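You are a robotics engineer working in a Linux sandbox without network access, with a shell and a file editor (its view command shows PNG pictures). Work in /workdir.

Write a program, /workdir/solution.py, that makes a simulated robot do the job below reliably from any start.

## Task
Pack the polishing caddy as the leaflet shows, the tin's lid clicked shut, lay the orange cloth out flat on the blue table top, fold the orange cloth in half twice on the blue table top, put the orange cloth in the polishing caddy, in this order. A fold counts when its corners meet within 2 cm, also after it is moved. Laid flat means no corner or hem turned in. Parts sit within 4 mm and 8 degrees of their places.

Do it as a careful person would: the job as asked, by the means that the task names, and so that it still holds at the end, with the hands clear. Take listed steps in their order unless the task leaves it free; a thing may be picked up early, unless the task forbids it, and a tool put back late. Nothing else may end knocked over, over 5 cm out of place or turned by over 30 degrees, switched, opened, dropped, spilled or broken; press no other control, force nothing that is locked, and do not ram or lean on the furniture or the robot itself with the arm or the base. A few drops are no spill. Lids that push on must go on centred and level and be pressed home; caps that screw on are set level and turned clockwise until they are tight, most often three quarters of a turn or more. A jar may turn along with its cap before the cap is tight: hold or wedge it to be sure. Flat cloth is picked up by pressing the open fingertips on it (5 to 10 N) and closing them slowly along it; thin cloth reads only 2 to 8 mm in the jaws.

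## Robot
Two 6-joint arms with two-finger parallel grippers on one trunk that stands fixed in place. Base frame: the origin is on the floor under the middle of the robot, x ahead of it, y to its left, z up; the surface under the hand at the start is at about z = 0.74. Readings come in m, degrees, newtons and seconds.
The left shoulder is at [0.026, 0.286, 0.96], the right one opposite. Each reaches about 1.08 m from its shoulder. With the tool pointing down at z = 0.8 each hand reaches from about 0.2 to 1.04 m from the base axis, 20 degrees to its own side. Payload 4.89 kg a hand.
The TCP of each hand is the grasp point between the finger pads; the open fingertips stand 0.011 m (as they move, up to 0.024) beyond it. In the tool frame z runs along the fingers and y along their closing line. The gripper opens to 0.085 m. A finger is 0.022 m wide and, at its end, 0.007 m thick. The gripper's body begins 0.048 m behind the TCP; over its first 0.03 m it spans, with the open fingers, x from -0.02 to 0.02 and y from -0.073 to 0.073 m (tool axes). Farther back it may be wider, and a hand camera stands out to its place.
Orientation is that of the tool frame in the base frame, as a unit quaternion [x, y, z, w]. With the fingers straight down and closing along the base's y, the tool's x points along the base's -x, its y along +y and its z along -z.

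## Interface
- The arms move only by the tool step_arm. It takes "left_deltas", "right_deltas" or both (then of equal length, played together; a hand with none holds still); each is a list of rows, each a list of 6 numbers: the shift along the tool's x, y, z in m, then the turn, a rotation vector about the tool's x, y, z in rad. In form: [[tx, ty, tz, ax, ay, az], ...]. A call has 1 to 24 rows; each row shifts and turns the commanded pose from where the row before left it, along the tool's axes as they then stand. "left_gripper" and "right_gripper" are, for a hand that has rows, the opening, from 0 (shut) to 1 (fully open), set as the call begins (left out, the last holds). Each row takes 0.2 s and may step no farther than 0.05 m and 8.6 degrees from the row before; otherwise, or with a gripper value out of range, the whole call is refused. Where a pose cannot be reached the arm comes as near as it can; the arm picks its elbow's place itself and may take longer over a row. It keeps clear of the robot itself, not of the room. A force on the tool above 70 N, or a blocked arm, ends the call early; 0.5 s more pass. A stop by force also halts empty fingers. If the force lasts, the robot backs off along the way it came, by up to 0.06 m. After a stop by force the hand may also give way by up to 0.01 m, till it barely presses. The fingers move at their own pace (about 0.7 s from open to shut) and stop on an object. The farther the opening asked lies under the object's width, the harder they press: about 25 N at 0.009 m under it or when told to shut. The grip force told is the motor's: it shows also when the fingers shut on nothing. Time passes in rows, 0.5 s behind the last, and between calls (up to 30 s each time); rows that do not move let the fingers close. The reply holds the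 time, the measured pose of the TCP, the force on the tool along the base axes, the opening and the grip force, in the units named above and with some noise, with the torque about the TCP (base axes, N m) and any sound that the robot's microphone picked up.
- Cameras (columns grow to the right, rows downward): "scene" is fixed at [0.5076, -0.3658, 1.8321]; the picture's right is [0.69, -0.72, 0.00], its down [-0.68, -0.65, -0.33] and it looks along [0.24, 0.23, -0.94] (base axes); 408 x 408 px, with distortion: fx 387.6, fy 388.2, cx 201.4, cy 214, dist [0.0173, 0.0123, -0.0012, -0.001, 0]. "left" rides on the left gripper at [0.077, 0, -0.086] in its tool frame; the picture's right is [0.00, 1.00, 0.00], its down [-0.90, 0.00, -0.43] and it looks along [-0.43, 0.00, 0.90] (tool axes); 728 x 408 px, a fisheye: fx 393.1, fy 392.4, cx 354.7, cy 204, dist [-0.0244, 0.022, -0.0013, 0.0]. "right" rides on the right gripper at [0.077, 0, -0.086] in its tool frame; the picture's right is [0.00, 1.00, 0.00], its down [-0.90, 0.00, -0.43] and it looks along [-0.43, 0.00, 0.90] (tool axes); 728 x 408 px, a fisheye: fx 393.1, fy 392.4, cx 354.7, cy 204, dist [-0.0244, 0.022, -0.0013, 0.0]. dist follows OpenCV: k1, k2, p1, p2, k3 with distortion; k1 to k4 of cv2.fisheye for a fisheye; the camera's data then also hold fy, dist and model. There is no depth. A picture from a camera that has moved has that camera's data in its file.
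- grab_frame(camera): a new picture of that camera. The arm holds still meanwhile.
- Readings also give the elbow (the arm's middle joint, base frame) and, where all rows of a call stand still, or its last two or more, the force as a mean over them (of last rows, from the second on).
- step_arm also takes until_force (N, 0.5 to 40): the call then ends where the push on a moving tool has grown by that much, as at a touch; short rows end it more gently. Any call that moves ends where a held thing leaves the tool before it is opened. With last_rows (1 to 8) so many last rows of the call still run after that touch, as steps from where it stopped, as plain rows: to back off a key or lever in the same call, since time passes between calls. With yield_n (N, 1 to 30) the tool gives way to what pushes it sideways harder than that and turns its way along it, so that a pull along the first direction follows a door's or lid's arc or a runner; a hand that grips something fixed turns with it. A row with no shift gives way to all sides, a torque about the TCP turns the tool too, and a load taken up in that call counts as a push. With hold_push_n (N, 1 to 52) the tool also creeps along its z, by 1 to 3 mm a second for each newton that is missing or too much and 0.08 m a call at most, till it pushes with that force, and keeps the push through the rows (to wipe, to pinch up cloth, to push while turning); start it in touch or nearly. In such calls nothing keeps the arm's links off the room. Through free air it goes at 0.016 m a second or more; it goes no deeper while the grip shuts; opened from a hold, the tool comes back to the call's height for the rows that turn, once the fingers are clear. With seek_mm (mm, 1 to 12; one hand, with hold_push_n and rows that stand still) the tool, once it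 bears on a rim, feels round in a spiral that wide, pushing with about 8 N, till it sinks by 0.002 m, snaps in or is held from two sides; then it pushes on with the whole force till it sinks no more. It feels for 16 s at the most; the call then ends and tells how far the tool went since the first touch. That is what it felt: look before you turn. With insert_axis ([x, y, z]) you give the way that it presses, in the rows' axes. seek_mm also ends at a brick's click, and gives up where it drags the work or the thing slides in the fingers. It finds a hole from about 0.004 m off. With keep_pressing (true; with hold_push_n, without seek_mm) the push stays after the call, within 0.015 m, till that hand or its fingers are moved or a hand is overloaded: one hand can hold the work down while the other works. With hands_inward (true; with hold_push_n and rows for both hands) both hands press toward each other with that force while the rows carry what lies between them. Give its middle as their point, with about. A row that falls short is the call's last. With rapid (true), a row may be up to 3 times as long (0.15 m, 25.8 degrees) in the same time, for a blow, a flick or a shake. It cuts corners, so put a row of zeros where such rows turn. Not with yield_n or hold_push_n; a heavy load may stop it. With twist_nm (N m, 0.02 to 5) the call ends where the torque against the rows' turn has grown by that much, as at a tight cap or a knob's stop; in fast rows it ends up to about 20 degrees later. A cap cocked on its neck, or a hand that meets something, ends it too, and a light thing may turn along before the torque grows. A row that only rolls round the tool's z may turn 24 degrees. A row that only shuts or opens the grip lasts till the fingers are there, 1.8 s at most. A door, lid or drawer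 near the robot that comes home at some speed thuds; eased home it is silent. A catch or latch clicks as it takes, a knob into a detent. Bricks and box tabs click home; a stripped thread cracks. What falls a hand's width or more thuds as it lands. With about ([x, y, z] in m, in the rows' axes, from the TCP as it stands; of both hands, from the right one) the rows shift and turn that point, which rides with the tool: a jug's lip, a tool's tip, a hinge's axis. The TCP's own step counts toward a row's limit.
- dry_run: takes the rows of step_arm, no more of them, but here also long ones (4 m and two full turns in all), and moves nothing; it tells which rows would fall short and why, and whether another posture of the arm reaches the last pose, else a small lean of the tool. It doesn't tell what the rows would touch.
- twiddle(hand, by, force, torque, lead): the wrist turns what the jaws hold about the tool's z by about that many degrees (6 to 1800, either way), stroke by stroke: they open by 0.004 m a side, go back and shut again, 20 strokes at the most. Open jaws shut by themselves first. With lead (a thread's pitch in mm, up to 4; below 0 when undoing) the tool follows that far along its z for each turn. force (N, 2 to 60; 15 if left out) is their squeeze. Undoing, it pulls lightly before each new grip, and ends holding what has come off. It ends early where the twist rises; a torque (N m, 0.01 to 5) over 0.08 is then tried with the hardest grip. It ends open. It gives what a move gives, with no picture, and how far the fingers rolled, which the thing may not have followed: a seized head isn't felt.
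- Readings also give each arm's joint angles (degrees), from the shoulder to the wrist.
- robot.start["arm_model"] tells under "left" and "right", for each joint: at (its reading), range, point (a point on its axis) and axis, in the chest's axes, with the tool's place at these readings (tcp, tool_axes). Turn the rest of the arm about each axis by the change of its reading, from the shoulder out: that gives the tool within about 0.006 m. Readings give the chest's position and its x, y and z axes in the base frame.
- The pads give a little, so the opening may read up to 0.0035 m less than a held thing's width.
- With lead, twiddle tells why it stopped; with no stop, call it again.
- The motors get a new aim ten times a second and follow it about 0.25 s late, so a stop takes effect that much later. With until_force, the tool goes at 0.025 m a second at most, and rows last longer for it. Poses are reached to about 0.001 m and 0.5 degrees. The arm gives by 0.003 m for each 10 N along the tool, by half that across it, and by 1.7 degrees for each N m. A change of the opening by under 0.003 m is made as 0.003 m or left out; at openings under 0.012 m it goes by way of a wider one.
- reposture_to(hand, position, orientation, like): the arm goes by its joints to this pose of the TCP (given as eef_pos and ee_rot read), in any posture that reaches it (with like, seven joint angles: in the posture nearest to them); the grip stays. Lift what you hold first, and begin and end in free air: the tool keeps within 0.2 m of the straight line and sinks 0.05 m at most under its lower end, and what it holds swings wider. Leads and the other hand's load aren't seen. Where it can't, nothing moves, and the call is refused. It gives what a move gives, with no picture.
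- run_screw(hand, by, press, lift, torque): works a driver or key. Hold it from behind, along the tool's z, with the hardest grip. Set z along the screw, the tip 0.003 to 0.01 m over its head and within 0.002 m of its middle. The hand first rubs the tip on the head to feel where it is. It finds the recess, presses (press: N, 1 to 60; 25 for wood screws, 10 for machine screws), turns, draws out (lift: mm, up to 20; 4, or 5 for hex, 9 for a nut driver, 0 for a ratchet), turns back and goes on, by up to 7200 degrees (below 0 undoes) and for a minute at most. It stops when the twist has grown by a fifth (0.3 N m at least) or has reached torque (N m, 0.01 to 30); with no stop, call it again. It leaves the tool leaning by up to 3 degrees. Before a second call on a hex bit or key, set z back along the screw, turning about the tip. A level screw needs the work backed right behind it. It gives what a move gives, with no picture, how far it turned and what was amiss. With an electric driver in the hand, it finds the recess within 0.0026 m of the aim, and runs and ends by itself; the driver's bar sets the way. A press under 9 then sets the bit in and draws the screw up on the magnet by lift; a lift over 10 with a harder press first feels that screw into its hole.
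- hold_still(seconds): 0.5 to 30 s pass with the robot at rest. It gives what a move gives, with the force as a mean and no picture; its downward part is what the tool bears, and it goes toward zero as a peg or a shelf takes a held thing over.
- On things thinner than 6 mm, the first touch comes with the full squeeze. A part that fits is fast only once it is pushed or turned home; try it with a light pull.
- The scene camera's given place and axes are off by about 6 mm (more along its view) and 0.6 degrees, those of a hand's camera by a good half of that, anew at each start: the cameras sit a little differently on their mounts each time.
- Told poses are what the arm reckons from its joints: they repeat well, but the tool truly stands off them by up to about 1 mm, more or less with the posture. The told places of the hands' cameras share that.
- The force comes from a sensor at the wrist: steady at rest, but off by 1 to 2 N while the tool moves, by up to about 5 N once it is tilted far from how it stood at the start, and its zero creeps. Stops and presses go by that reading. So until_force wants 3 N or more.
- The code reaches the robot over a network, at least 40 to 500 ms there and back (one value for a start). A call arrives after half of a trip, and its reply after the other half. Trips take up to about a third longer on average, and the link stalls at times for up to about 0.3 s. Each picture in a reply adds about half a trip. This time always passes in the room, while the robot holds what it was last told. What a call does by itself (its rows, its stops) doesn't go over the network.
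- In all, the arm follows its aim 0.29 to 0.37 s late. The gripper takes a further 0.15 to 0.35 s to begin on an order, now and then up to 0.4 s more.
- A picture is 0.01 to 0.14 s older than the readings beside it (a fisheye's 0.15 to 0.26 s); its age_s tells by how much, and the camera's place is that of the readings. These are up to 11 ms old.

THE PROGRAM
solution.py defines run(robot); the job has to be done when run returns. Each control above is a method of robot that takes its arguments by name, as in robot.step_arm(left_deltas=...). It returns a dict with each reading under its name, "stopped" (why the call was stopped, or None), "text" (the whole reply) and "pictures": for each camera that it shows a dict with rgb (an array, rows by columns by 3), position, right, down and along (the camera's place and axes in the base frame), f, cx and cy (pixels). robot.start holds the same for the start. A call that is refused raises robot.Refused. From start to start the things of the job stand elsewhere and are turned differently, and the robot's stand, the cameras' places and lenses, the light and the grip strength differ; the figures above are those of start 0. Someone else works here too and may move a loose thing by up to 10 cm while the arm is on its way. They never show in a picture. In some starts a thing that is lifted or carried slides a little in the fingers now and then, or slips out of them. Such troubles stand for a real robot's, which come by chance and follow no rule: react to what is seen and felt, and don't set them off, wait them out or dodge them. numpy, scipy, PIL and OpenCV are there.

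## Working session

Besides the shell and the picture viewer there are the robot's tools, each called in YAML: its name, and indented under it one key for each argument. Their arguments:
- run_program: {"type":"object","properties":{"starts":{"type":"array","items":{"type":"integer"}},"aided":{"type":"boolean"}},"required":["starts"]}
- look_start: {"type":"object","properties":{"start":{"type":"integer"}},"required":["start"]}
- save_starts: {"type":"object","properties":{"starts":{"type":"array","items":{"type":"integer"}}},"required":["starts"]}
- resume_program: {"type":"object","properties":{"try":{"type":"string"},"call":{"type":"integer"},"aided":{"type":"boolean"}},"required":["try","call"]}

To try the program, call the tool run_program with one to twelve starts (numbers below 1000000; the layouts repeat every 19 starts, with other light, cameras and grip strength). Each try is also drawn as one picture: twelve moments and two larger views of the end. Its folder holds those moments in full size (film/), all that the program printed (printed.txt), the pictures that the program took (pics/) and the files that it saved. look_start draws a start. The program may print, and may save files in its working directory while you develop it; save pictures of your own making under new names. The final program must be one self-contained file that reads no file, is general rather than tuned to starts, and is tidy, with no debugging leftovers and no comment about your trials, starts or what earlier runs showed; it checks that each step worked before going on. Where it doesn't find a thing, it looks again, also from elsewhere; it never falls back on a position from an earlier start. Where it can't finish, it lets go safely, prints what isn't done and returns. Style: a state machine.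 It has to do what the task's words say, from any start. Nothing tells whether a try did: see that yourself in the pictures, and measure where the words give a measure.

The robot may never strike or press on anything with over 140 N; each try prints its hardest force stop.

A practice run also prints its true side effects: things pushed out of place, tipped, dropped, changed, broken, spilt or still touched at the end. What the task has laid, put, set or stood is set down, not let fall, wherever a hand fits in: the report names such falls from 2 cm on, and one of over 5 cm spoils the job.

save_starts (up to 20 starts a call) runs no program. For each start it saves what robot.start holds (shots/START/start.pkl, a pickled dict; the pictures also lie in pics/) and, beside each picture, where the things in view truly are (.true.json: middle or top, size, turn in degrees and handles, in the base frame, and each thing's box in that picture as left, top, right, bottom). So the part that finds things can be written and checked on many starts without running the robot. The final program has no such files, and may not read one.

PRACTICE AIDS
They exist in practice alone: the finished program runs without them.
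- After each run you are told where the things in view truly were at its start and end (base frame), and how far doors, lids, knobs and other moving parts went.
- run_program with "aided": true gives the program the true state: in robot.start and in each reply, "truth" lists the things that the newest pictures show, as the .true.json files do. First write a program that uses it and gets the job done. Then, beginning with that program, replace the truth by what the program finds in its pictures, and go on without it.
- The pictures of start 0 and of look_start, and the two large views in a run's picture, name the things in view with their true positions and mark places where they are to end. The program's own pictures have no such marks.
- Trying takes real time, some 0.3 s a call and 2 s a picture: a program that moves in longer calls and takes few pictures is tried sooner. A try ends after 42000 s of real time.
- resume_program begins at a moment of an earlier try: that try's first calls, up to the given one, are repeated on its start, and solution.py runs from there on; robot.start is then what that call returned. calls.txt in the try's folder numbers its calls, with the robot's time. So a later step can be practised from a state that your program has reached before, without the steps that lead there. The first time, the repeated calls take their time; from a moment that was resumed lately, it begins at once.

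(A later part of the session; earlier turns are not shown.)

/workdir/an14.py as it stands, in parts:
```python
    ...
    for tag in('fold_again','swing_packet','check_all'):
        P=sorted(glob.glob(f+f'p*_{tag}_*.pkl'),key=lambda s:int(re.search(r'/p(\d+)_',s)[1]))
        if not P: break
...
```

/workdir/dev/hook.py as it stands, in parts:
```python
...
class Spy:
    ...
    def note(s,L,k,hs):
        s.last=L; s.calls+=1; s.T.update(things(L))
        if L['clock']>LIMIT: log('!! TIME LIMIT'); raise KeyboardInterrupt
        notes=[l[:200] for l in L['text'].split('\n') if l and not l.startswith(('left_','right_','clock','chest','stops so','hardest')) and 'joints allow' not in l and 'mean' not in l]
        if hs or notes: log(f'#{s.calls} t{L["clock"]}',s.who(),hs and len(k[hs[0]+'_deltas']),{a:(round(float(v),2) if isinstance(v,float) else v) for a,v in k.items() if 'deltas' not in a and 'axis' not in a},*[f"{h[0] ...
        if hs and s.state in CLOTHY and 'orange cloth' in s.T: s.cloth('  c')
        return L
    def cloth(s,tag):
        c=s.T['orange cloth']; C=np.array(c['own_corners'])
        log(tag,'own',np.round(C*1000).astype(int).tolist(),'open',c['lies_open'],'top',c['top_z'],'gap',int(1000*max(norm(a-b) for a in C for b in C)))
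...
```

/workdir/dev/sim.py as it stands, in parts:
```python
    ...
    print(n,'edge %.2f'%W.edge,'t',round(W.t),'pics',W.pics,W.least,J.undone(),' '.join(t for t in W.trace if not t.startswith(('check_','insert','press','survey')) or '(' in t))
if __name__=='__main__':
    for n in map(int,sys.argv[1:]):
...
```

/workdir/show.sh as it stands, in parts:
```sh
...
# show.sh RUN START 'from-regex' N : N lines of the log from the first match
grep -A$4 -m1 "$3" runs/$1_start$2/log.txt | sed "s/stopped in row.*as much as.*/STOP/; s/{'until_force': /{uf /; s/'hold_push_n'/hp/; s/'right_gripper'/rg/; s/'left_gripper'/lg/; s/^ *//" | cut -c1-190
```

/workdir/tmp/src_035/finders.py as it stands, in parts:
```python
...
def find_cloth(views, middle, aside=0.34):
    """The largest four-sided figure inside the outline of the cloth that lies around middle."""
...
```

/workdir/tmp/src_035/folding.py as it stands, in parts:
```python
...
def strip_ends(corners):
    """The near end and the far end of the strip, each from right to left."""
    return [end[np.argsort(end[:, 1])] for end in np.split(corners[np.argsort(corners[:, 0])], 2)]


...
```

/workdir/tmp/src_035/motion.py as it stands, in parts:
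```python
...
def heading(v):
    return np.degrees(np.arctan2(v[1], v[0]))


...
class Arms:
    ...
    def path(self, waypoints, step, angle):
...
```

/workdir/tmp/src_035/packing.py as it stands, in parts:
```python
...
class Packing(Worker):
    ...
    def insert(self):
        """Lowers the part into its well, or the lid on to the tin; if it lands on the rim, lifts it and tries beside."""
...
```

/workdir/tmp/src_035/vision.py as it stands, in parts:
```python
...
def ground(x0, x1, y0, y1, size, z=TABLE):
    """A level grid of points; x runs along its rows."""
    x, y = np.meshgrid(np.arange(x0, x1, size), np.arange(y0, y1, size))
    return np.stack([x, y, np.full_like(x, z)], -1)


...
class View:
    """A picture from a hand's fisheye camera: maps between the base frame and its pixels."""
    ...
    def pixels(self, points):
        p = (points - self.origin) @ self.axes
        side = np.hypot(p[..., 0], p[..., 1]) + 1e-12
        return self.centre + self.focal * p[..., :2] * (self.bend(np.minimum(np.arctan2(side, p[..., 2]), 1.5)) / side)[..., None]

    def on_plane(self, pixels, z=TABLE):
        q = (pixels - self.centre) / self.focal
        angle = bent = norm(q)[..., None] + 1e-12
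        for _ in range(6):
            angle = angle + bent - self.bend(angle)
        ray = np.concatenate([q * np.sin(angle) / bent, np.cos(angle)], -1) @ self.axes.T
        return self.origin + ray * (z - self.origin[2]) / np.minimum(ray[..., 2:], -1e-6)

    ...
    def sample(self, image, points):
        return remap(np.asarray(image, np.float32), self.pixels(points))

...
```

View /workdir/tmp/m.png

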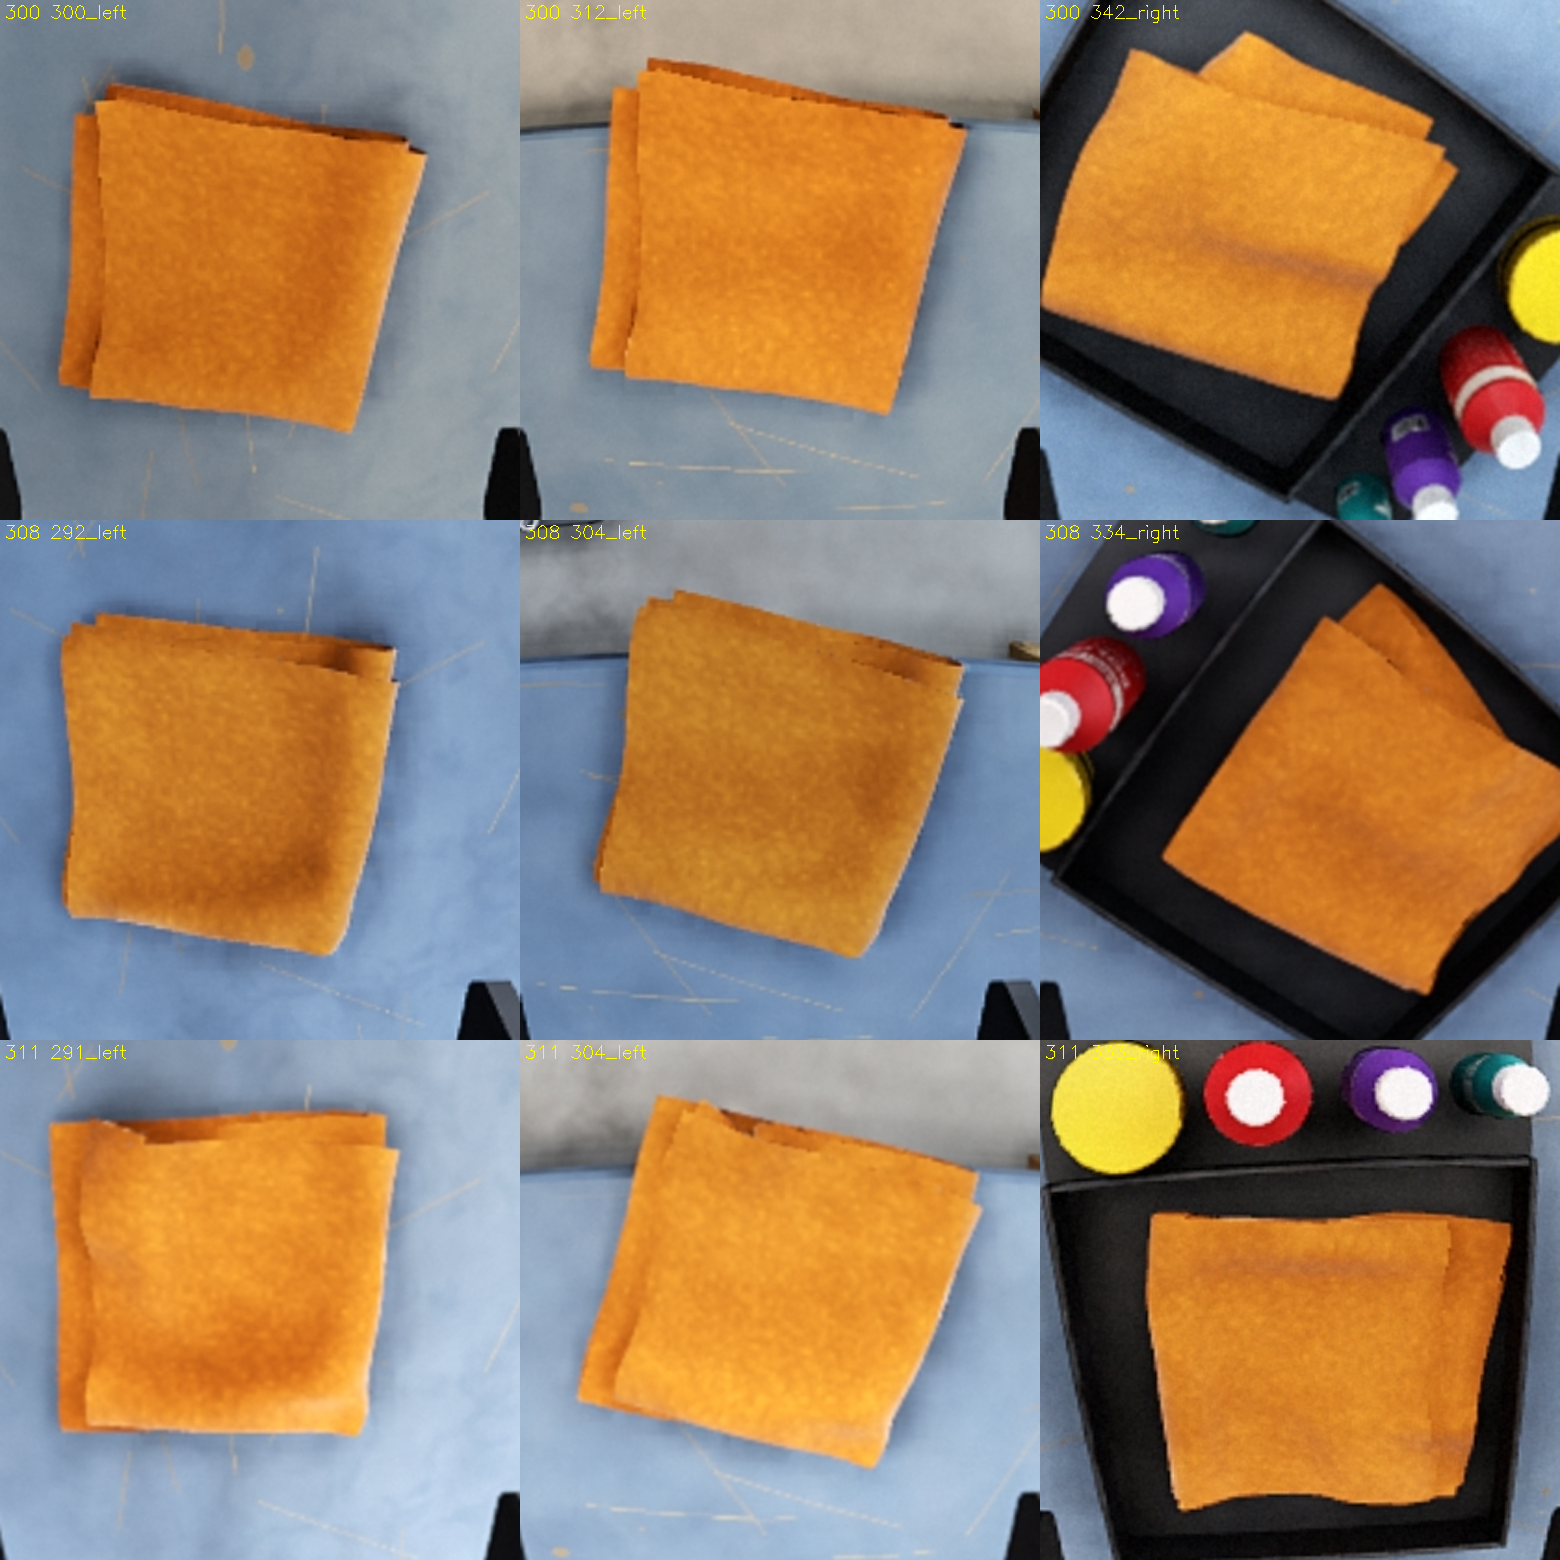

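```bash
cd /workdir && for s in 112 101; do sed -n '/== fold_again/,/== swing/p' runs/034_start$s/log.txt | grep -v margin | cut -c1-215 | sed "s/'left_gripper'/lg/; s/'right_gripper'/rg/" | sed -n '4,24p'; done; python3 an13.py 032 033 | awk '{print}' | cut -c1-120
```

```text
#212 t449.4 hop 8 {} l [0.3873, 0.3257, 0.7547] F[-0.7, -2.9, 1.2] w0.0663 r [0.3862, 0.1214, 0.7523] F[-2.1, 1.3, 0.0] w0.0663
  c own [[391, 147, 734], [390, 146, 745], [705, 142, 744], [701, 150, 742]] open 0.51 top 0.756 gap 315
#213 t451.4 clamp_overhang 4 {} l [0.3925, 0.2816, 0.7545] F[-1.0, -2.1, 0.7] w0.0663 r [0.3905, 0.1665, 0.752] F[-1.8, 0.7, -0.2] w0.0663
  c own [[391, 147, 734], [390, 146, 745], [705, 142, 744], [701, 150, 742]] open 0.51 top 0.756 gap 315
#214 t453.3 clamp_overhang 4 {} l [0.3923, 0.2816, 0.7854] F[-0.8, -2.7, 0.1] w0.0663 r [0.3908, 0.1662, 0.7825] F[-1.8, 1.9, -0.7] w0.0663
  c own [[390, 152, 757], [392, 150, 759], [705, 142, 744], [701, 150, 742]] open 0.51 top 0.763 gap 315
#215 t455.4 clamp_overhang 1 {rg: 0.49, lg: 0.49} l [0.3912, 0.2923, 0.7785] F[-0.8, -3.2, 1.4] w0.0425 r [0.3895, 0.156, 0.7761] F[-1.6, 1.5, -0.5] w0.0425
  c own [[390, 156, 758], [392, 152, 761], [705, 142, 744], [701, 150, 742]] open 0.51 top 0.761 gap 315
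#216 t457.4 clamp_overhang 1 {rg: 0.31, lg: 0.31} l [0.3907, 0.2982, 0.773] F[-0.8, -2.7, 1.2] w0.0265 r [0.3891, 0.1496, 0.7707] F[-1.9, 0.9, -0.3] w0.0265
  c own [[390, 157, 758], [391, 153, 761], [705, 142, 744], [701, 150, 742]] open 0.51 top 0.761 gap 315
#217 t459.3 clamp_overhang 1 {rg: 0.15, lg: 0.15} l [0.3902, 0.3024, 0.7678] F[-1.0, -2.9, 1.0] w0.0133 r [0.3889, 0.1454, 0.7655] F[-1.8, 0.5, -0.6] w0.0133
  c own [[390, 156, 758], [391, 152, 761], [705, 142, 744], [701, 150, 742]] open 0.51 top 0.761 gap 315
#218 t461.1 clamp_overhang 1 {rg: 0.0, lg: 0.0} l [0.3896, 0.3049, 0.7639] F[-1.2, -3.5, 1.5] w0.002 r [0.3885, 0.143, 0.761] F[-1.5, 1.5, 0.9] w0.002
  c own [[389, 153, 754], [391, 150, 757], [705, 142, 744], [701, 150, 742]] open 0.51 top 0.758 gap 316
#219 t462.6 clamp_overhang 2 {} l [0.3896, 0.3049, 0.7639] F[-0.9, -3.1, 1.3] w0.002 r [0.3884, 0.143, 0.7611] F[-1.5, 1.3, 0.6] w0.002
  c own [[389, 153, 754], [391, 150, 757], [705, 142, 744], [701, 150, 742]] open 0.51 top 0.758 gap 316
#220 t468.5 fold_again 24 {} l [0.7179, 0.3056, 0.771] F[-2.1, -8.0, 0.6] w0.002 r [0.6954, 0.1397, 0.7692] F[-0.7, 6.4, 1.2] w0.002
  c own [[697, 149, 762], [690, 145, 764], [717, 140, 744], [714, 148, 742]] open 0.27 top 0.768 gap 33
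#221 t470.6 unclamp 2 {lg: 0.21, rg: 0.21} l [0.7173, 0.3028, 0.7768] F[-0.8, -2.3, 0.4] w0.018 r [0.6952, 0.1434, 0.7746] F[-1.4, 0.7, -0.9] w0.018
  c own [[695, 148, 772], [688, 144, 768], [715, 137, 742], [712, 145, 741]] open 0.27 top 0.772 gap 38
#222 t472.6 fold_again 4 {} l [0.7211, 0.3447, 0.777] F[-0.7, -3.3, 0.8] w0.018 r [0.6994, 0.1019, 0.775] F[-0.5, 1.6, -0.8] w0.018
#255 t494.6 hop 8 {} l [0.2911, 0.4265, 0.7542] F[-0.3, 2.6, 0.8] w0.0666 r [0.2905, 0.223, 0.7538] F[1.6, -1.7, 0.9] w0.0666
  c own [[293, 243, 735], [290, 244, 746], [606, 238, 743], [603, 246, 742]] open 0.51 top 0.756 gap 316
#256 t496.5 clamp_overhang 4 {} l [0.2959, 0.3822, 0.7549] F[-0.5, 2.2, 0.5] w0.0666 r [0.2953, 0.2674, 0.7545] F[1.4, -1.8, 0.9] w0.0666
  c own [[293, 243, 735], [290, 244, 746], [606, 238, 743], [603, 246, 742]] open 0.51 top 0.756 gap 316
#257 t498.3 clamp_overhang 4 {} l [0.296, 0.3822, 0.7849] F[-0.4, 2.0, -0.1] w0.0666 r [0.2954, 0.2673, 0.7848] F[1.5, -1.6, 0.3] w0.0666
  c own [[295, 249, 764], [294, 249, 766], [606, 238, 743], [603, 246, 742]] open 0.51 top 0.766 gap 313
#258 t500.3 clamp_overhang 1 {rg: 0.49, lg: 0.49} l [0.295, 0.3931, 0.7782] F[-0.3, 2.2, 0.5] w0.0422 r [0.2943, 0.2569, 0.778] F[1.2, -1.3, 1.1] w0.0422
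  c own [[295, 257, 765], [294, 256, 769], [606, 238, 743], [603, 246, 742]] open 0.51 top 0.769 gap 313
#259 t502.1 clamp_overhang 1 {rg: 0.31, lg: 0.31} l [0.2946, 0.3989, 0.7729] F[-0.2, 1.5, 0.8] w0.0262 r [0.2939, 0.2502, 0.772] F[1.3, -1.3, 1.1] w0.0262
  c own [[295, 254, 764], [295, 252, 768], [606, 238, 743], [603, 246, 742]] open 0.51 top 0.768 gap 312
#260 t504.0 clamp_overhang 1 {rg: 0.15, lg: 0.15} l [0.2937, 0.4027, 0.7673] F[0.0, 1.9, 0.7] w0.0131 r [0.2933, 0.2464, 0.7668] F[1.4, -1.4, 0.9] w0.0131
  c own [[294, 255, 763], [294, 253, 768], [606, 238, 743], [603, 246, 742]] open 0.51 top 0.768 gap 313
#261 t505.9 clamp_overhang 1 {rg: 0.0, lg: 0.0} l [0.2938, 0.4054, 0.7639] F[-0.1, 2.2, 1.0] w0.0019 r [0.2931, 0.2435, 0.7632] F[1.0, -1.3, 1.1] w0.0026
  c own [[293, 250, 759], [293, 247, 761], [606, 238, 743], [603, 246, 742]] open 0.51 top 0.761 gap 313
#262 t507.3 clamp_overhang 2 {} l [0.2938, 0.4054, 0.7639] F[-0.2, 2.5, 0.9] w0.0019 r [0.2931, 0.2435, 0.7632] F[1.2, -1.2, 1.0] w0.0026
  c own [[293, 250, 758], [293, 247, 761], [606, 238, 743], [603, 246, 742]] open 0.51 top 0.761 gap 313
#263 t513.4 fold_again 24 {} l [0.6247, 0.4028, 0.7708] F[-2.0, -7.1, -0.1] w0.0019 r [0.6001, 0.2377, 0.7713] F[3.3, 8.3, 0.8] w0.0026
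  c own [[603, 244, 767], [597, 241, 768], [603, 230, 743], [602, 239, 741]] open 0.27 top 0.768 gap 27
#264 t515.6 unclamp 2 {lg: 0.21, rg: 0.21} l [0.6243, 0.4016, 0.7775] F[0.2, 2.0, 0.6] w0.0179 r [0.5992, 0.2404, 0.7764] F[1.6, -1.5, 0.0] w0.0182
  c own [[602, 243, 767], [596, 239, 768], [603, 230, 743], [602, 239, 741]] open 0.27 top 0.768 gap 27
#265 t517.5 fold_again 4 {} l [0.629, 0.4427, 0.7777] F[-0.1, 1.1, 0.9] w0.0179 r [0.6038, 0.1992, 0.7772] F[1.5, -0.9, 0.0] w0.0182
032 82 len 310.0 313.0 clampA,B-tcp [-2.  6.] [-4.  4.] tcp-D [-6. -2.] L-R x [-3.] [20.] A-D end [-1.  4. 26.] uncl [-4
032 84 len 311.0 314.0 clampA,B-tcp [1. 5.] [-1.  4.] tcp-D [-4. -7.] L-R x [-2.] [22.] A-D end [-3. -1. 26.] uncl [-7. 
032 85 len 311.0 315.0 clampA,B-tcp [-2. 11.] [-2.  6.] tcp-D [-5. -6.] L-R x [-2.] [25.] A-D end [ 0.  6. 22.] uncl [-6
032 86 len 309.0 311.0 clampA,B-tcp [-1.  5.] [-3.  4.] tcp-D [-4. -3.] L-R x [-1.] [21.] A-D end [-4.  3. 22.] uncl [-5
032 87 len 309.0 314.0 clampA,B-tcp [-2.  7.] [-1.  6.] tcp-D [-6. -4.] L-R x [1.] [24.] A-D end [ 1.  3. 23.] uncl [-3.
032 88 len 307.0 311.0 clampA,B-tcp [-1. 12.] [-2.  6.] tcp-D [-9.  0.] L-R x [2.] [27.] A-D end [-5. 12. 20.] uncl [-9.
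032 89 len 312.0 314.0 clampA,B-tcp [-0. 11.] [3. 6.] tcp-D [-4. -5.] L-R x [0.] [26.] A-D end [-1.  6. 24.] uncl [0. 7.
032 90 len 310.0 313.0 clampA,B-tcp [-5. 14.] [-5.  7.] tcp-D [-2. -8.] L-R x [-2.] [16.] A-D end [ 5.  4. 19.] uncl [10
032 91 len 311.0 314.0 clampA,B-tcp [3. 8.] [5. 7.] tcp-D [-16.  -6.] L-R x [2.] [30.] A-D end [-19.   1.  25.] uncl [-1
032 93 len 312.0 315.0 clampA,B-tcp [5. 8.] [7. 6.] tcp-D [-14.  -5.] L-R x [3.] [27.] A-D end [-18.   2.  25.] uncl [-8
032 95 len 312.0 314.0 clampA,B-tcp [-2.  7.] [-3.  5.] tcp-D [-2. -7.] L-R x [-3.] [21.] A-D end [ 3.  0. 22.] uncl [ 1
033 100 len 309.0 313.0 clampA,B-tcp [-3. 10.] [-3.  6.] tcp-D [-5. -7.] L-R x [-3.] [22.] A-D end [ 0.  3. 24.] uncl [1
033 102 len 310.0 313.0 clampA,B-tcp [-3. 10.] [-2.  6.] tcp-D [-9. -5.] L-R x [1.] [21.] A-D end [-4.  6. 21.] uncl [-6
033 106 len 311.0 315.0 clampA,B-tcp [3. 8.] [4. 2.] tcp-D [-7. -5.] L-R x [-2.] [16.] A-D end [-7.  3. 25.] uncl [-8.  
033 109 len 309.0 315.0 clampA,B-tcp [-2. 12.] [6. 7.] tcp-D [ 4. -2.] L-R x [-0.] [-0.] A-D end [ 6. 10. 13.] uncl [-4.
033 114 len 310.0 313.0 clampA,B-tcp [-4. 11.] [-0.  3.] tcp-D [ 3. -4.] L-R x [-1.] [16.] A-D end [ 8.  6. 16.] uncl [5
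033 115 len 307.0 316.0 clampA,B-tcp [-6. 13.] [4. 5.] tcp-D [-11.  -5.] L-R x [-0.] [5.] A-D end [-2.  7. 18.] uncl [-4
033 83 len 311.0 314.0 clampA,B-tcp [3. 9.] [4. 6.] tcp-D [-19.  -8.] L-R x [2.] [27.] A-D end [-20.   0.  21.] uncl [-2
033 96 len -313.0 -312.0 clampA,B-tcp [328.   3.] [320.   5.] tcp-D [141. -98.] L-R x [0.] [-14.] A-D end [138. -97. -12
033 97 len 313.0 315.0 clampA,B-tcp [ 0. 10.] [2. 5.] tcp-D [-3. -5.] L-R x [2.] [24.] A-D end [-1.  5. 22.] uncl [0. 5.
033 98 len 309.0 315.0 clampA,B-tcp [3. 7.] [8. 5.] tcp-D [-10.  -1.] L-R x [3.] [21.] A-D end [-12.   6.  17.] uncl [-3
033 99 len 310.0 314.0 clampA,B-tcp [6. 9.] [8. 5.] tcp-D [-20.  -6.] L-R x [4.] [21.] A-D end [-27.   2.  20.] uncl [-2
```

```bash
cd /workdir && cat > tmp/ov.py <<'EOF'
"""rectified picture of the cloth with the true own corners: ov.py TAG RUN/START ..."""
import sys,glob,re,pickle,cv2,numpy as np
sys.path.insert(0,'/workdir'); import solution as S
def load(p):
    d=pickle.load(open(p,'rb')); d['rgb']=cv2.imread(p[:-4]+'.png')[...,::-1]
    return d,S.View(d,d.get('mount',np.zeros(6)),d.get('gains',np.ones(3)))
if __name__=='__main__':
  ims=[]
  for rs in sys.argv[2:]:
    r,s=rs.split('/'); P=sorted(glob.glob(f'/workdir/runs/{r}_start{s}/p*_{sys.argv[1]}_*.pkl'),key=lambda s:int(re.search(r'/p(\d+)_',s)[1]))
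    d,v=load(P[-1]); c=d['all']['orange cloth']; m=np.array(c['centre']); g=S.ground(m[0]-.11,m[0]+.11,m[1]-.11,m[1]+.11,.0005,.746)
    im=np.ascontiguousarray((v.sample(v.rgb,g)*255).clip(0,255).astype(np.uint8)[...,::-1])
    for k,C in zip('ABCD',c['own_corners']):
        q=v.on_plane(v.pixels(np.array([C])),.746)[0]; p=tuple(int(x) for x in (q-g[0,0])[:2]/.0005); cv2.circle(im,p,2,(255,0,0),-1); cv2.putText(im,k,(p[0]+4,p[1]),0,.45,(255,255,255),1)
    cv2.putText(im,rs,(4,430),0,.6,(0,255,255),1); ims.append(im[:440,:440])
  while len(ims)%4: ims.append(ims[0]*0)
  cv2.imwrite('/workdir/tmp/m.png',np.vstack([np.hstack(ims[i:i+4]) for i in range(0,len(ims),4)]))
EOF
python3 tmp/ov.py fold_again 034/112 034/117 034/94 033/99 033/83 032/91 033/98 033/109 034/101 034/116 034/103 032/90
```

```text
(no output)
```

View /workdir/tmp/m.png

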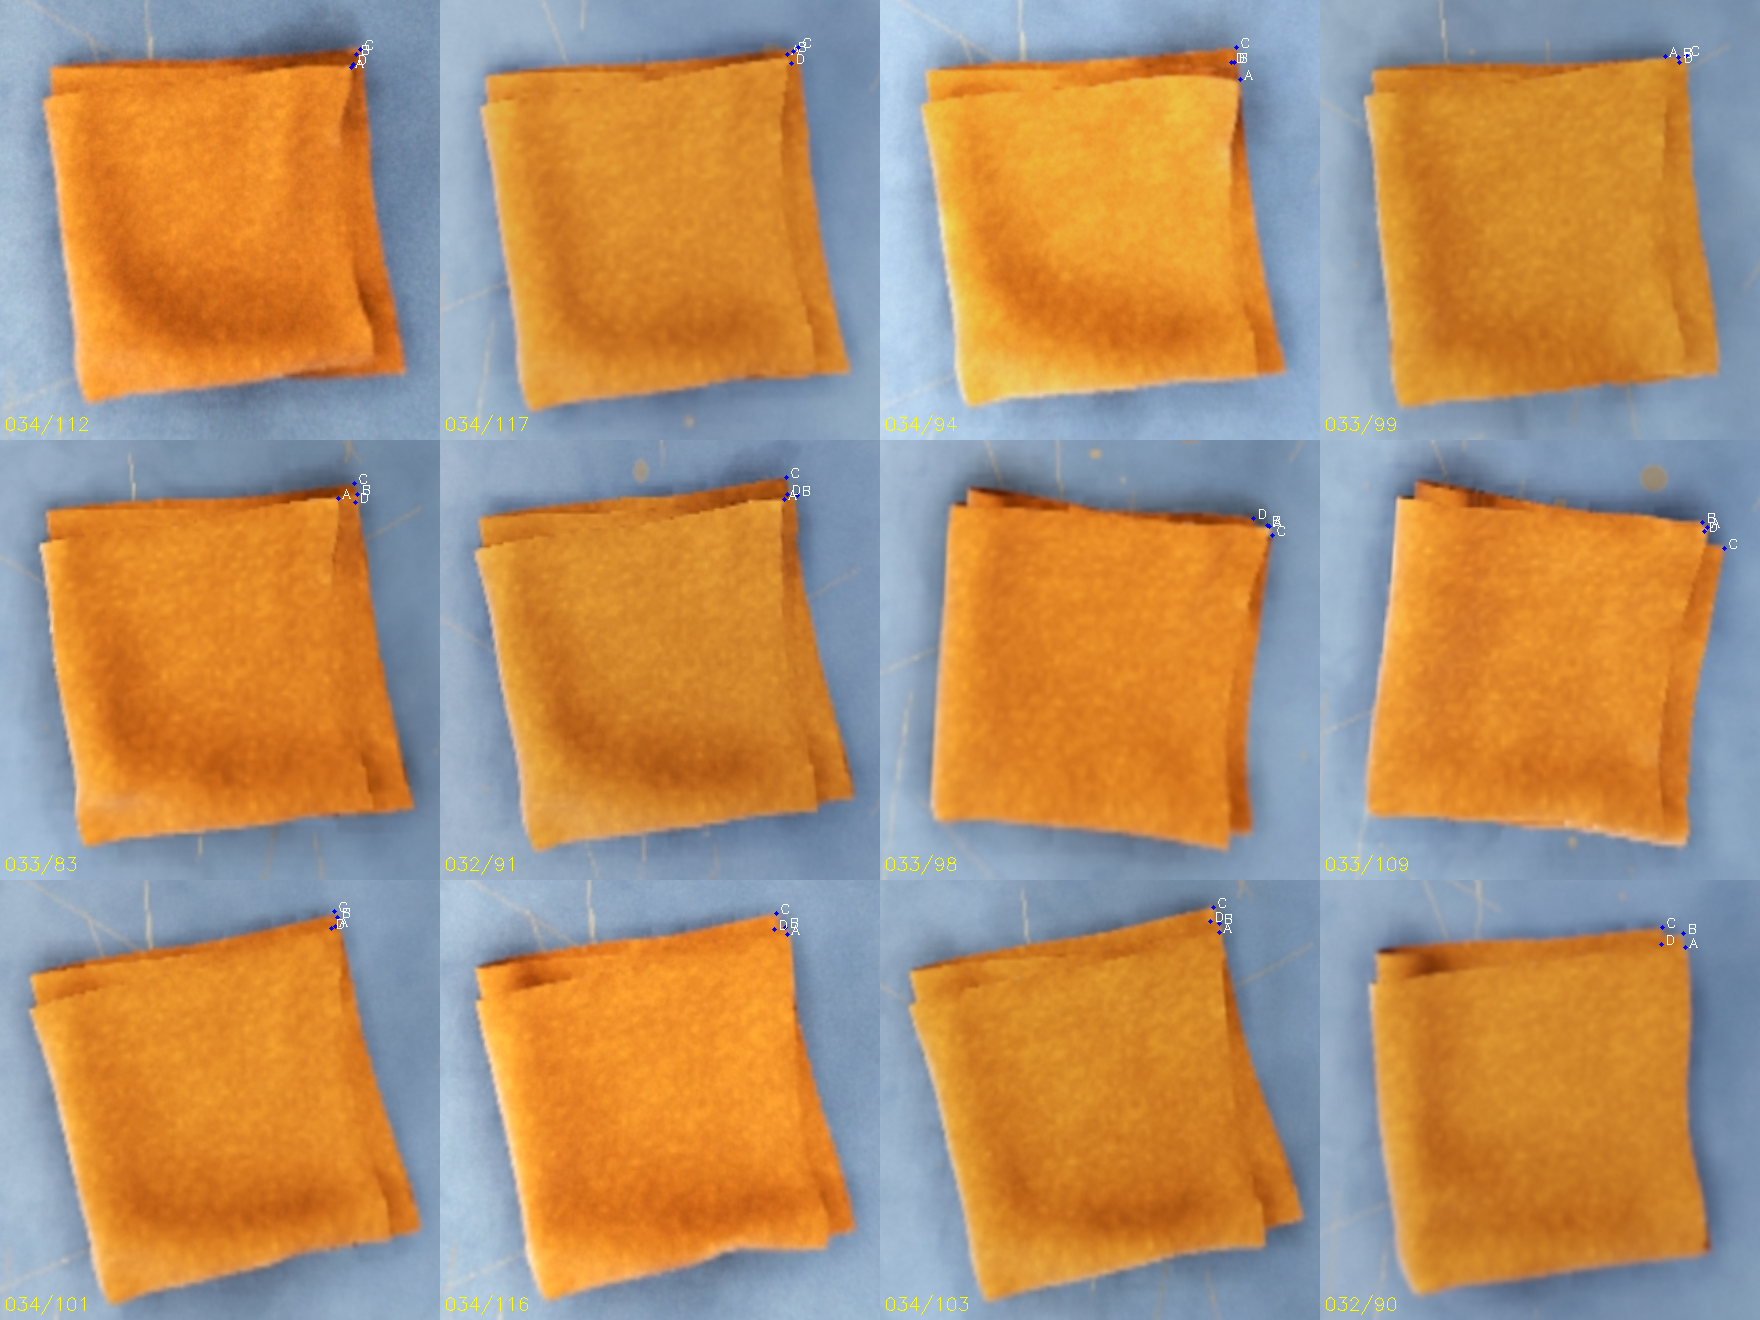

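```bash
cd /workdir && cat > an19.py <<'EOF'
"""the strip before fold 2: seen corners, true outline, and where the hands went"""
import sys,re,ast,glob,pickle,numpy as np
sys.path[:0]=['/workdir','/workdir/tmp']; import solution as S; from ov import load
np.set_printoptions(suppress=True,precision=0,linewidth=250); n=np.linalg.norm
for run in sys.argv[1:]:
  for f in sorted(glob.glob(f'runs/{run}_start*/')):
    P=sorted(glob.glob(f+'p*_pull_strip_*.pkl'),key=lambda s:int(re.search(r'/p(\d+)_',s)[1]))
    if not P: continue
    T=open(f+'log.txt').read(); edge=float(re.search(r'edge (\S+)',T)[1])
    d,v=load(P[-1]); c=d['all']['orange cloth']; cl=S.find_cloth([v],np.array(c['centre'])); near,far=S.strip_ends(cl.exact); tn,tf=S.strip_ends(np.array(c['corners'])); O=np.array(c['own_corners'])
    e=lambda a:(np.asarray(a)[...,0]-edge)*1000
    m=re.search(r'fold_again 24 .* l (\[[^]]*\]) F.* r (\[[^]]*\]) F',T)
    print(f[5:8],f[14:-1].rjust(3),'seen near',e(near),'far',e(far),'| true near',e(tn),'far',e(tf),'own',e(O),'z',(O[:,2]-.74)*1000,'| heading %.1f'%S.heading((far-near).sum(0)),'y near',(near[:,1]-near[0,1])*1000,'far',(far[:,1]-near[0,1])*1000,'own y',(O[:,1]-near[0,1])*1000,'end r,l',e(eval(m[2])),e(eval(m[1])))
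print(c)
EOF
python3 an19.py 032 034 2>&1 | sed 's/\. / /g; s/\.\]/]/g'
```

```text
032  82 seen near [-19 -15] far [293 304] | true near [-20 -16] far [293 302] own [-18 -20 293 292] z [-6 -4  5  3] | heading 0.4 y near [  0 156] far [ -2 163] own y [-2 -1 -3  5] end r,l 287.59999999999997 307.20000000000005
032  84 seen near [-17 -17] far [294 307] | true near [-19 -15] far [295 304] own [-17 -19 295 294] z [-8 -6  4  2] | heading -0.5 y near [  0 158] far [ -7 160] own y [-2 -1 -7  3] end r,l 289.1 311.20000000000005
032  85 seen near [-19 -15] far [293 308] | true near [-21 -15] far [294 305] own [-19 -21 294 292] z [-5 -2  3  1] | heading -0.5 y near [  0 158] far [ -6 159] own y [ 2  1 -6  3] end r,l 288.90000000000003 314.20000000000005
032  86 seen near [-19 -13] far [294 305] | true near [-21 -15] far [290 303] own [-18 -21 290 291] z [-9 -7  5  3] | heading -0.3 y near [  0 156] far [ -6 159] own y [-2  1 -7  1] end r,l 287.50000000000006 308.90000000000003
032  87 seen near [-18 -18] far [293 305] | true near [-21 -18] far [293 302] own [-19 -21 293 290] z [-10  -5   3   1] | heading -0.2 y near [  0 157] far [ -5 160] own y [-1 -0 -5  2] end r,l 284.1 307.7
032  88 seen near [-20 -12] far [289 303] | true near [-22 -15] far [289 301] own [-19 -22 289 288] z [-13  -9   5   3] | heading -0.6 y near [  0 156] far [ -8 156] own y [-2  0 -8 -1] end r,l 277.09999999999997 304.09999999999997
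032  89 seen near [-19 -15] far [294 307] | true near [-20 -14] far [294 305] own [-19 -20 294 293] z [-7 -3  3  1] | heading -0.8 y near [  0 159] far [ -8 158] own y [-0 -0 -8  1] end r,l 286.6 312.4
032  90 seen near [-20 -21] far [294 303] | true near [-22 -20] far [291 300] own [-20 -22 291 290] z [-11  -7   6   4] | heading 0.4 y near [  0 158] far [ -2 165] own y [ 0 -1 -4  5] end r,l 290.3999999999999 306.29999999999995
032  91 seen near [-22 -16] far [294 307] | true near [-18 -15] far [294 305] own [-18 -20 294 293] z [-5  6  5  3] | heading -0.2 y near [  0 158] far [ -5 161] own y [-2  0 -5  3] end r,l 285.8 315.4
032  93 seen near [-20 -15] far [297 309] | true near [-17 -14] far [296 306] own [-17 -19 296 295] z [-4  6  5  3] | heading -0.3 y near [  0 158] far [ -5 159] own y [-1  0 -5  3] end r,l 291.59999999999997 318.5
032  95 seen near [-19 -16] far [297 309] | true near [-20 -14] far [294 305] own [-18 -20 294 294] z [-6 -1  4  2] | heading -0.7 y near [  0 157] far [ -9 158] own y [-1 -0 -7  2] end r,l 294.90000000000003 316.00000000000006
034 101 seen near [-22 -18] far [295 307] | true near [-22 -16] far [294 303] own [-19 -22 294 291] z [-5  6  3  2] | heading -0.0 y near [  0 158] far [ -5 163] own y [-1 -0 -6  2] end r,l 288.09999999999997 312.70000000000005
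034 103 seen near [-18 -18] far [296 307] | true near [-20 -16] far [294 303] own [-20 -20 294 292] z [-8 -3  9  6] | heading -0.2 y near [  0 160] far [ -3 161] own y [ 3  0 -4  3] end r,l 289.4 310.3
034 104 seen near [-18 -19] far [292 303] | true near [-21 -19] far [292 301] own [-20 -21 292 289] z [-11  -6   5   3] | heading 0.1 y near [  0 157] far [ -3 161] own y [-0 -0 -4  3] end r,l 282.0 303.70000000000005
034 105 seen near [-20 -20] far [294 306] | true near [-21 -18] far [293 303] own [-20 -21 293 291] z [-9 -4  3  1] | heading -0.3 y near [  0 159] far [ -5 161] own y [ 2  0 -5  5] end r,l 287.3 308.9000000000001
034 107 seen near [-19 -20] far [290 305] | true near [-22 -19] far [290 301] own [-19 -22 290 288] z [-12  -8   4   2] | heading -0.4 y near [  0 159] far [ -5 160] own y [-0 -0 -7 -0] end r,l 278.70000000000005 306.3
034 108 seen near [-18 -18] far [297 306] | true near [-20 -17] far [294 303] own [-19 -20 294 291] z [-7 -2  7  5] | heading 0.3 y near [  0 158] far [ -2 163] own y [ 1 -0 -3  4] end r,l 290.3 312.7
034 110 seen near [-17 -17] far [291 305] | true near [-23 -18] far [290 302] own [-20 -23 290 289] z [-11  -7   4   2] | heading -0.6 y near [  0 157] far [ -8 158] own y [-1 -0 -8  1] end r,l 278.7 306.30000000000007
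034 112 seen near [-22 -21] far [295 305] | true near [-20 -16] far [295 303] own [-19 -20 295 291] z [-6  5  4  2] | heading -0.1 y near [  0 160] far [ -3 161] own y [ 2  1 -3  5] end r,l 285.3 307.79999999999995
034 116 seen near [-21 -19] far [293 304] | true near [-22 -18] far [291 301] own [-21 -22 291 290] z [-7 -3  6  3] | heading -0.2 y near [  0 159] far [ -5 161] own y [ 1  1 -5  3] end r,l 284.50000000000006 306.40000000000003
034 117 seen near [-19 -17] far [294 307] | true near [-19 -15] far [296 305] own [-18 -19 296 292] z [-6 -2  3  1] | heading -0.2 y near [  0 158] far [ -4 160] own y [-1 -0 -5  2] end r,l 285.19999999999993 312.70000000000005
034  94 seen near [-17 -17] far [296 307] | true near [-19 -15] far [296 305] own [-18 -19 296 293] z [-5 -1  3  1] | heading 0.0 y near [  0 159] far [ -3 163] own y [-0 -0 -4  5] end r,l 287.7 312.6
034  96 seen near [-20 -17] far [293 307] | true near [-20 -16] far [294 304] own [-18 -20 294 293] z [-6 -3  4  2] | heading -0.1 y near [  0 158] far [ -4 161] own y [-2  0 -4  4] end r,l 284.79999999999995 312.40000000000003
{'name': 'orange cloth', 'centre': [0.6, 0.203, 0.742], 'corners': [[0.444, 0.283, 0.747], [0.44, 0.128, 0.737], [0.754, 0.124, 0.744], [0.764, 0.284, 0.752]], 'top_z': 0.756, 'own_corners': [[0.442, 0.126, 0.734], [0.44, 0.128, 0.737], [0.754, 0.124, 0.744], [0.753, 0.132, 0.742]], 'lies_open': 0.52}
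```

```bash
cd /workdir && ls runs | sed 's/_start.*//' | uniq -c | tr '\n' ' '; echo; grep -n "def page_turn" -A16 runs/022_start22/solution.py; ls runs/022_start22 | head -70 | tr '\n' ' '; echo; cat dev/e16.py; cat tmp/mk16.py; python3 an18.py 022 028 030 | cut -c1-200
```

```text
      1 002       1 003       4 004      12 006      12 007      12 008      12 009      12 010      12 011      12 012      12 013      12 014      12 015       1 016      12 017       3 018       2 019      12 020      12 021      12 022      12 023      12 028      12 029      12 030      12 031      12 032      12 033      12 034      12 035 
1256:def page_turn(edge, near, far, last_tilt):
1257-    """Waypoints on which both hands carry the strip's overhanging end over to its far end."""
1258-    along, waypoints = unit((far - near).sum(0)), [{} for _ in range(25)]
1259-    across = np.cross(Z, along)
1260-    for hand, side, corner, goal in zip(("right", "left"), (1, -1), near, far):
1261-        start = np.array([edge - OFF_EDGE, corner[1] + side * 0.018, TABLE + 0.008])
1262-        inset = start - corner + along * 0.009 + across * 0.003 * (side > 0)
1263-        end = at(goal - along * (inset @ along) + across * (inset @ across), TABLE + 0.014)
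1264-        for waypoint, t in zip(waypoints, np.linspace(0, 1, len(waypoints))):
1265-            bearing = side * (BEARING + (180 - 2 * BEARING) * t)
1266-            tip = start + (end - start) * (0.25 * (1 - np.cos(np.pi * t)) + 0.5 * t) + Z * 0.11 * abs(np.sin(np.pi * t)) ** 0.8
1267-            waypoint[hand] = slanted(tip, bearing, TILT + (last_tilt - TILT) * t, bearing + 90 - side * 180 * t)
1268-    return waypoints
1269-
1270-
1271-def dangling(clamp, tip, angle, bend, tilt):
1272-    """The waypoint of the hand that holds the packet's corner, turned by angle and bent down along the diagonal."""
calls.txt film film.png log.txt mount_l.npy mount_r.npy p00_survey_l.pkl p00_survey_l.png p01_survey_r.pkl p01_survey_r.png p02_survey_l.pkl p02_survey_l.png p03_survey_r.pkl p03_survey_r.png p04_survey_l.pkl p04_survey_l.png p05_survey_r.pkl p05_survey_r.png p06_survey_l.pkl p06_survey_l.png p07_survey_r.pkl p07_survey_r.png p08_survey_l.pkl p08_survey_l.png p09_survey_r.pkl p09_survey_r.png p10_fetch_r.pkl p10_fetch_r.png p11_fetch_r.pkl p11_fetch_r.png p12_survey_l.pkl p12_survey_l.png p13_survey_r.pkl p13_survey_r.png p14_survey_l.pkl p14_survey_l.png p15_survey_r.pkl p15_survey_r.png p16_survey_l.pkl p16_survey_l.png p17_survey_r.pkl p17_survey_r.png p18_survey_l.pkl p18_survey_l.png p19_survey_r.pkl p19_survey_r.png p20_survey_l.pkl p20_survey_l.png p21_survey_r.pkl p21_survey_r.png p22_fetch_r.pkl p22_fetch_r.png p23_fetch_r.pkl p23_fetch_r.png p24_insert_r.pkl p24_insert_r.png p25_check_seat_r.pkl p25_check_seat_r.png p26_fetch_l.pkl p26_fetch_l.png p27_fetch_l.pkl p27_fetch_l.png p28_set_down_l.pkl p28_set_down_l.png p29_fetch_r.pkl p29_fetch_r.png p30_fetch_r.pkl p30_fetch_r.png p31_insert_r.pkl p31_insert_r.png 

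def run(robot):
    global V
    V=VARS[KEYS[round(float(robot.start['pictures']['scene']['position'].sum()),4)]]
    spy=Spy(robot); J=spy.job=Job(spy); S=J.scene; T=spy.T; log('VAR',V)
    S.edge=0.46; S.caddy=np.array([0.789,-0.351,21.])
    def true_cloth(*a):
        J.arms.rest(); C=np.array(spy.T['orange cloth']['own_corners']); spy.cloth('   CLOTH'); C[:,2]=TABLE+.003
        S.cloth=Cloth(C,C,.1,True); return 'x'
    def look_true(*a):
        spy.grab_frame('scene'); return true_cloth()
    J.inspect_cloth=look_true; J.leftmost=lambda x:-1
    global hems
    hems=lambda c:[(c[3],c[0])]
    true_cloth(); J.spread(); J.fold_once(); J.arms.rest()
import sys,pickle
S=[16,35,54,73,92,111,130,149,168,187,206,225]
K={round(float(pickle.load(open(f'shots/{s}/start.pkl','rb'))['pictures']['scene']['position'].sum()),4):i for i,s in enumerate(S)}
s=''.join(open(f'src/{f}.py').read() for f in 'motion pack vision finders scene packing folding job'.split())
def rep(a,b):
    global s
    assert s.count(a)==1,a; s=s.replace(a,b)
rep('max(0.08, self.leftmost(x + 0.34) + 0.2)','0.0')
rep('x = max(scene.edge + 0.03, 0.40) + 0.16','x = 0.62')
rep('max(0.04, self.leftmost(x + 0.2) + 0.13) - 0.042 + length','0.04')
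rep('along * 0.017 - across * 0.002, "left": (c + d) / 2 - along * 0.017 - across * 0.003','along * 0.0165 + across * V[1]/1000, "left": (c + d) / 2 - along * 0.0165 + across * V[2]/1000')
rep('self.pinch(points, across, 90, 0.05, 8)','self.pinch(points, across, 90, V[0]/1000, V[3])')
rep('inward * 0.0135','inward * 0.0145')
h=open('dev/hook.py').read().replace("        if hs and s.state in CLOTHY","        if 0 and s.state in CLOTHY").replace("d.update(s.job.cameras.get(camera,{}))","")
open('solution.py','w').write(s+h+open('dev/e16.py').read()+f'\nKEYS={K}\nVARS={sys.argv[1]}\n')
028  43 lay  5 edge 0.360 dur 5.8 D move: clamp [0. 0.] turn [ 0. -1.] out [0. 1.] A-D end [14.  2. 23.] B-D [12.  0.] out A [23.  3.  2.] B [23.  1.] w 2.3 2.3 2.9 2.3 Fy -12.1 12.8
028  44 lay  6 edge 0.312 dur 5.9 D move: clamp [0. 0.] turn [ 1. -3.] out [0. 0.] A-D end [ 3. 14. 20.] B-D [-2.  8.] out A [7. 7. 4.] B [6. 3.] w 2.3 2.1 2.3 2.1 Fy -2.1 0.8
028  45 lay  7 edge 0.510 dur 5.6 D move: clamp [0. 0.] turn [17. -1.] out [0. 0.] A-D end [-12.   7.  19.] B-D [-20.   4.] out A [-4.  0. 23.] B [4. 1.] w 2.0 2.0 2.0 2.0 Fy 1.2 0.6
028  49 lay 11 edge 0.510 dur 5.7 D move: clamp [0. 0.] turn [ 6. -3.] out [0. 0.] A-D end [18. 21.  9.] B-D [ 8. -1.] out A [16. 20.  5.] B [  7. -10.] w 2.1 2.4 1.5 2.4 Fy -0.2 1.5
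028  50 lay 12 edge 0.410 dur 5.9 D move: clamp [0. 0.] turn [ 4. -2.] out [0. 0.] A-D end [ 8.  9. 23.] B-D [2. 3.] out A [8. 2. 5.] B [10. -1.] w 2.4 1.9 2.4 1.9 Fy -6.0 4.8
028  51 lay 13 edge 0.460 dur 6.0 D move: clamp [0. 0.] turn [ 4. -1.] out [0. 0.] A-D end [ 7.  6. 25.] B-D [1. 1.] out A [ 9. -2.  4.] B [ 8. -5.] w 2.6 1.9 2.6 1.9 Fy -2.1 2.1
028  52 lay 14 edge 0.460 dur 5.5 D move: clamp [0. 0.] turn [ 1. -1.] out [0. 0.] A-D end [ 6.  8. 21.] B-D [2. 3.] out A [ 8. -1.  4.] B [ 6. -4.] w 2.5 1.9 2.5 1.9 Fy -0.8 0.5
028  53 lay 15 edge 0.412 dur 5.6 D move: clamp [0. 0.] turn [ 6. -4.] out [0. 0.] A-D end [-4.  8. 21.] B-D [-10.   5.] out A [-5. -1.  4.] B [-8. -3.] w 1.9 1.9 2.5 1.9 Fy 0.6 -0.8
028  55 lay 17 edge 0.410 dur 5.5 D move: clamp [0. 0.] turn [ 0. -5.] out [1. 2.] A-D end [-1. 10. 20.] B-D [-7.  8.] out A [-6. -1.  5.] B [-4.  0.] w 1.9 1.9 1.9 1.9 Fy 2.8 0.9
028  56 lay 18 edge 0.410 dur 5.7 D move: clamp [0. 0.] turn [-5. -4.] out [0. 0.] A-D end [-3.  8. 21.] B-D [-11.   3.] out A [0. 1. 5.] B [ 0. -3.] w 2.1 1.8 2.1 1.8 Fy -0.1 0.2
030  69 lay 12 edge 0.410 dur 5.6 D move: clamp [0. 0.] turn [ 3. -6.] out [0. 0.] A-D end [ 1.  5. 24.] B-D [-4.  1.] out A [ 4. -1.  6.] B [ 9. -5.] w 2.0 2.0 2.4 2.0 Fy -6.7 8.1
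030  71 lay 14 edge 0.460 dur 5.8 D move: clamp [0. 0.] turn [10. -5.] out [0. 0.] A-D end [-12.   7.  24.] B-D [-18.   0.] out A [-1. -2.  7.] B [10. -6.] w 2.5 1.9 2.5 2.5 Fy -2.0 5.1
030  72 lay 15 edge 0.411 dur 5.5 D move: clamp [0. 0.] turn [ 0. -8.] out [0. 0.] A-D end [-2.  5. 23.] B-D [-8.  1.] out A [-3. -3.  5.] B [-3. -8.] w 2.4 2.4 2.8 2.4 Fy -9.7 9.8
030  74 lay 17 edge 0.410 dur 5.5 D move: clamp [0. 0.] turn [-4. -7.] out [0. 0.] A-D end [-8.  3. 24.] B-D [-13.   1.] out A [4. 0. 4.] B [-2. -3.] w 2.5 2.5 2.5 2.5 Fy -1.9 6.8
030  75 lay 18 edge 0.410 dur 5.8 D move: clamp [0. 0.] turn [-4. -7.] out [0. 0.] A-D end [-1.  6. 22.] B-D [-8.  1.] out A [-4. -1.  5.] B [-5. -6.] w 2.3 2.0 2.3 2.3 Fy -1.2 2.9
030  76 lay  0 edge 0.510 dur 5.6 D move: clamp [0. 0.] turn [ 1. -3.] out [-1.  0.] A-D end [ 7.  5. 23.] B-D [ 0. -2.] out A [13.  3.  4.] B [12. -2.] w 2.4 1.9 2.4 1.9 Fy -9.8 10.7
030  77 lay  1 edge 0.460 dur 5.5 D move: clamp [0. 0.] turn [ 0. -7.] out [0. 0.] A-D end [-2.  8. 21.] B-D [-7.  3.] out A [-3.  2.  5.] B [-2. -3.] w 2.4 2.0 2.4 2.4 Fy -6.6 2.8
030  78 lay  2 edge 0.312 dur 5.6 D move: clamp [0. 0.] turn [13. -3.] out [ 0. -1.] A-D end [-22.  -1.  25.] B-D [-27.  -4.] out A [-6.  0.  5.] B [ 2. -1.] w 2.5 2.5 2.5 2.0 Fy -7.5 4.6
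030  79 lay  3 edge 0.360 dur 5.7 D move: clamp [0. 0.] turn [ 1. -7.] out [0. 0.] A-D end [-5.  4. 22.] B-D [-9. -1.] out A [-4. -3. 11.] B [-6. -6.] w 2.0 2.0 2.3 2.0 Fy -7.5 5.6
030  80 lay  4 edge 0.310 dur 5.8 D move: clamp [0. 0.] turn [ 0. -6.] out [0. 0.] A-D end [ 3.  3. 28.] B-D [-2. -1.] out A [ 3. -7.  5.] B [  3. -11.] w 2.3 2.1 2.3 2.1 Fy -11.4 10.4
030  81 lay  5 edge 0.360 dur 5.6 D move: clamp [0. 0.] turn [ 0. -7.] out [ 0. -1.] A-D end [-3.  5. 21.] B-D [-8. -1.] out A [-5. -2.  5.] B [-3. -7.] w 2.3 2.1 2.3 2.1 Fy -6.4 6.6
```

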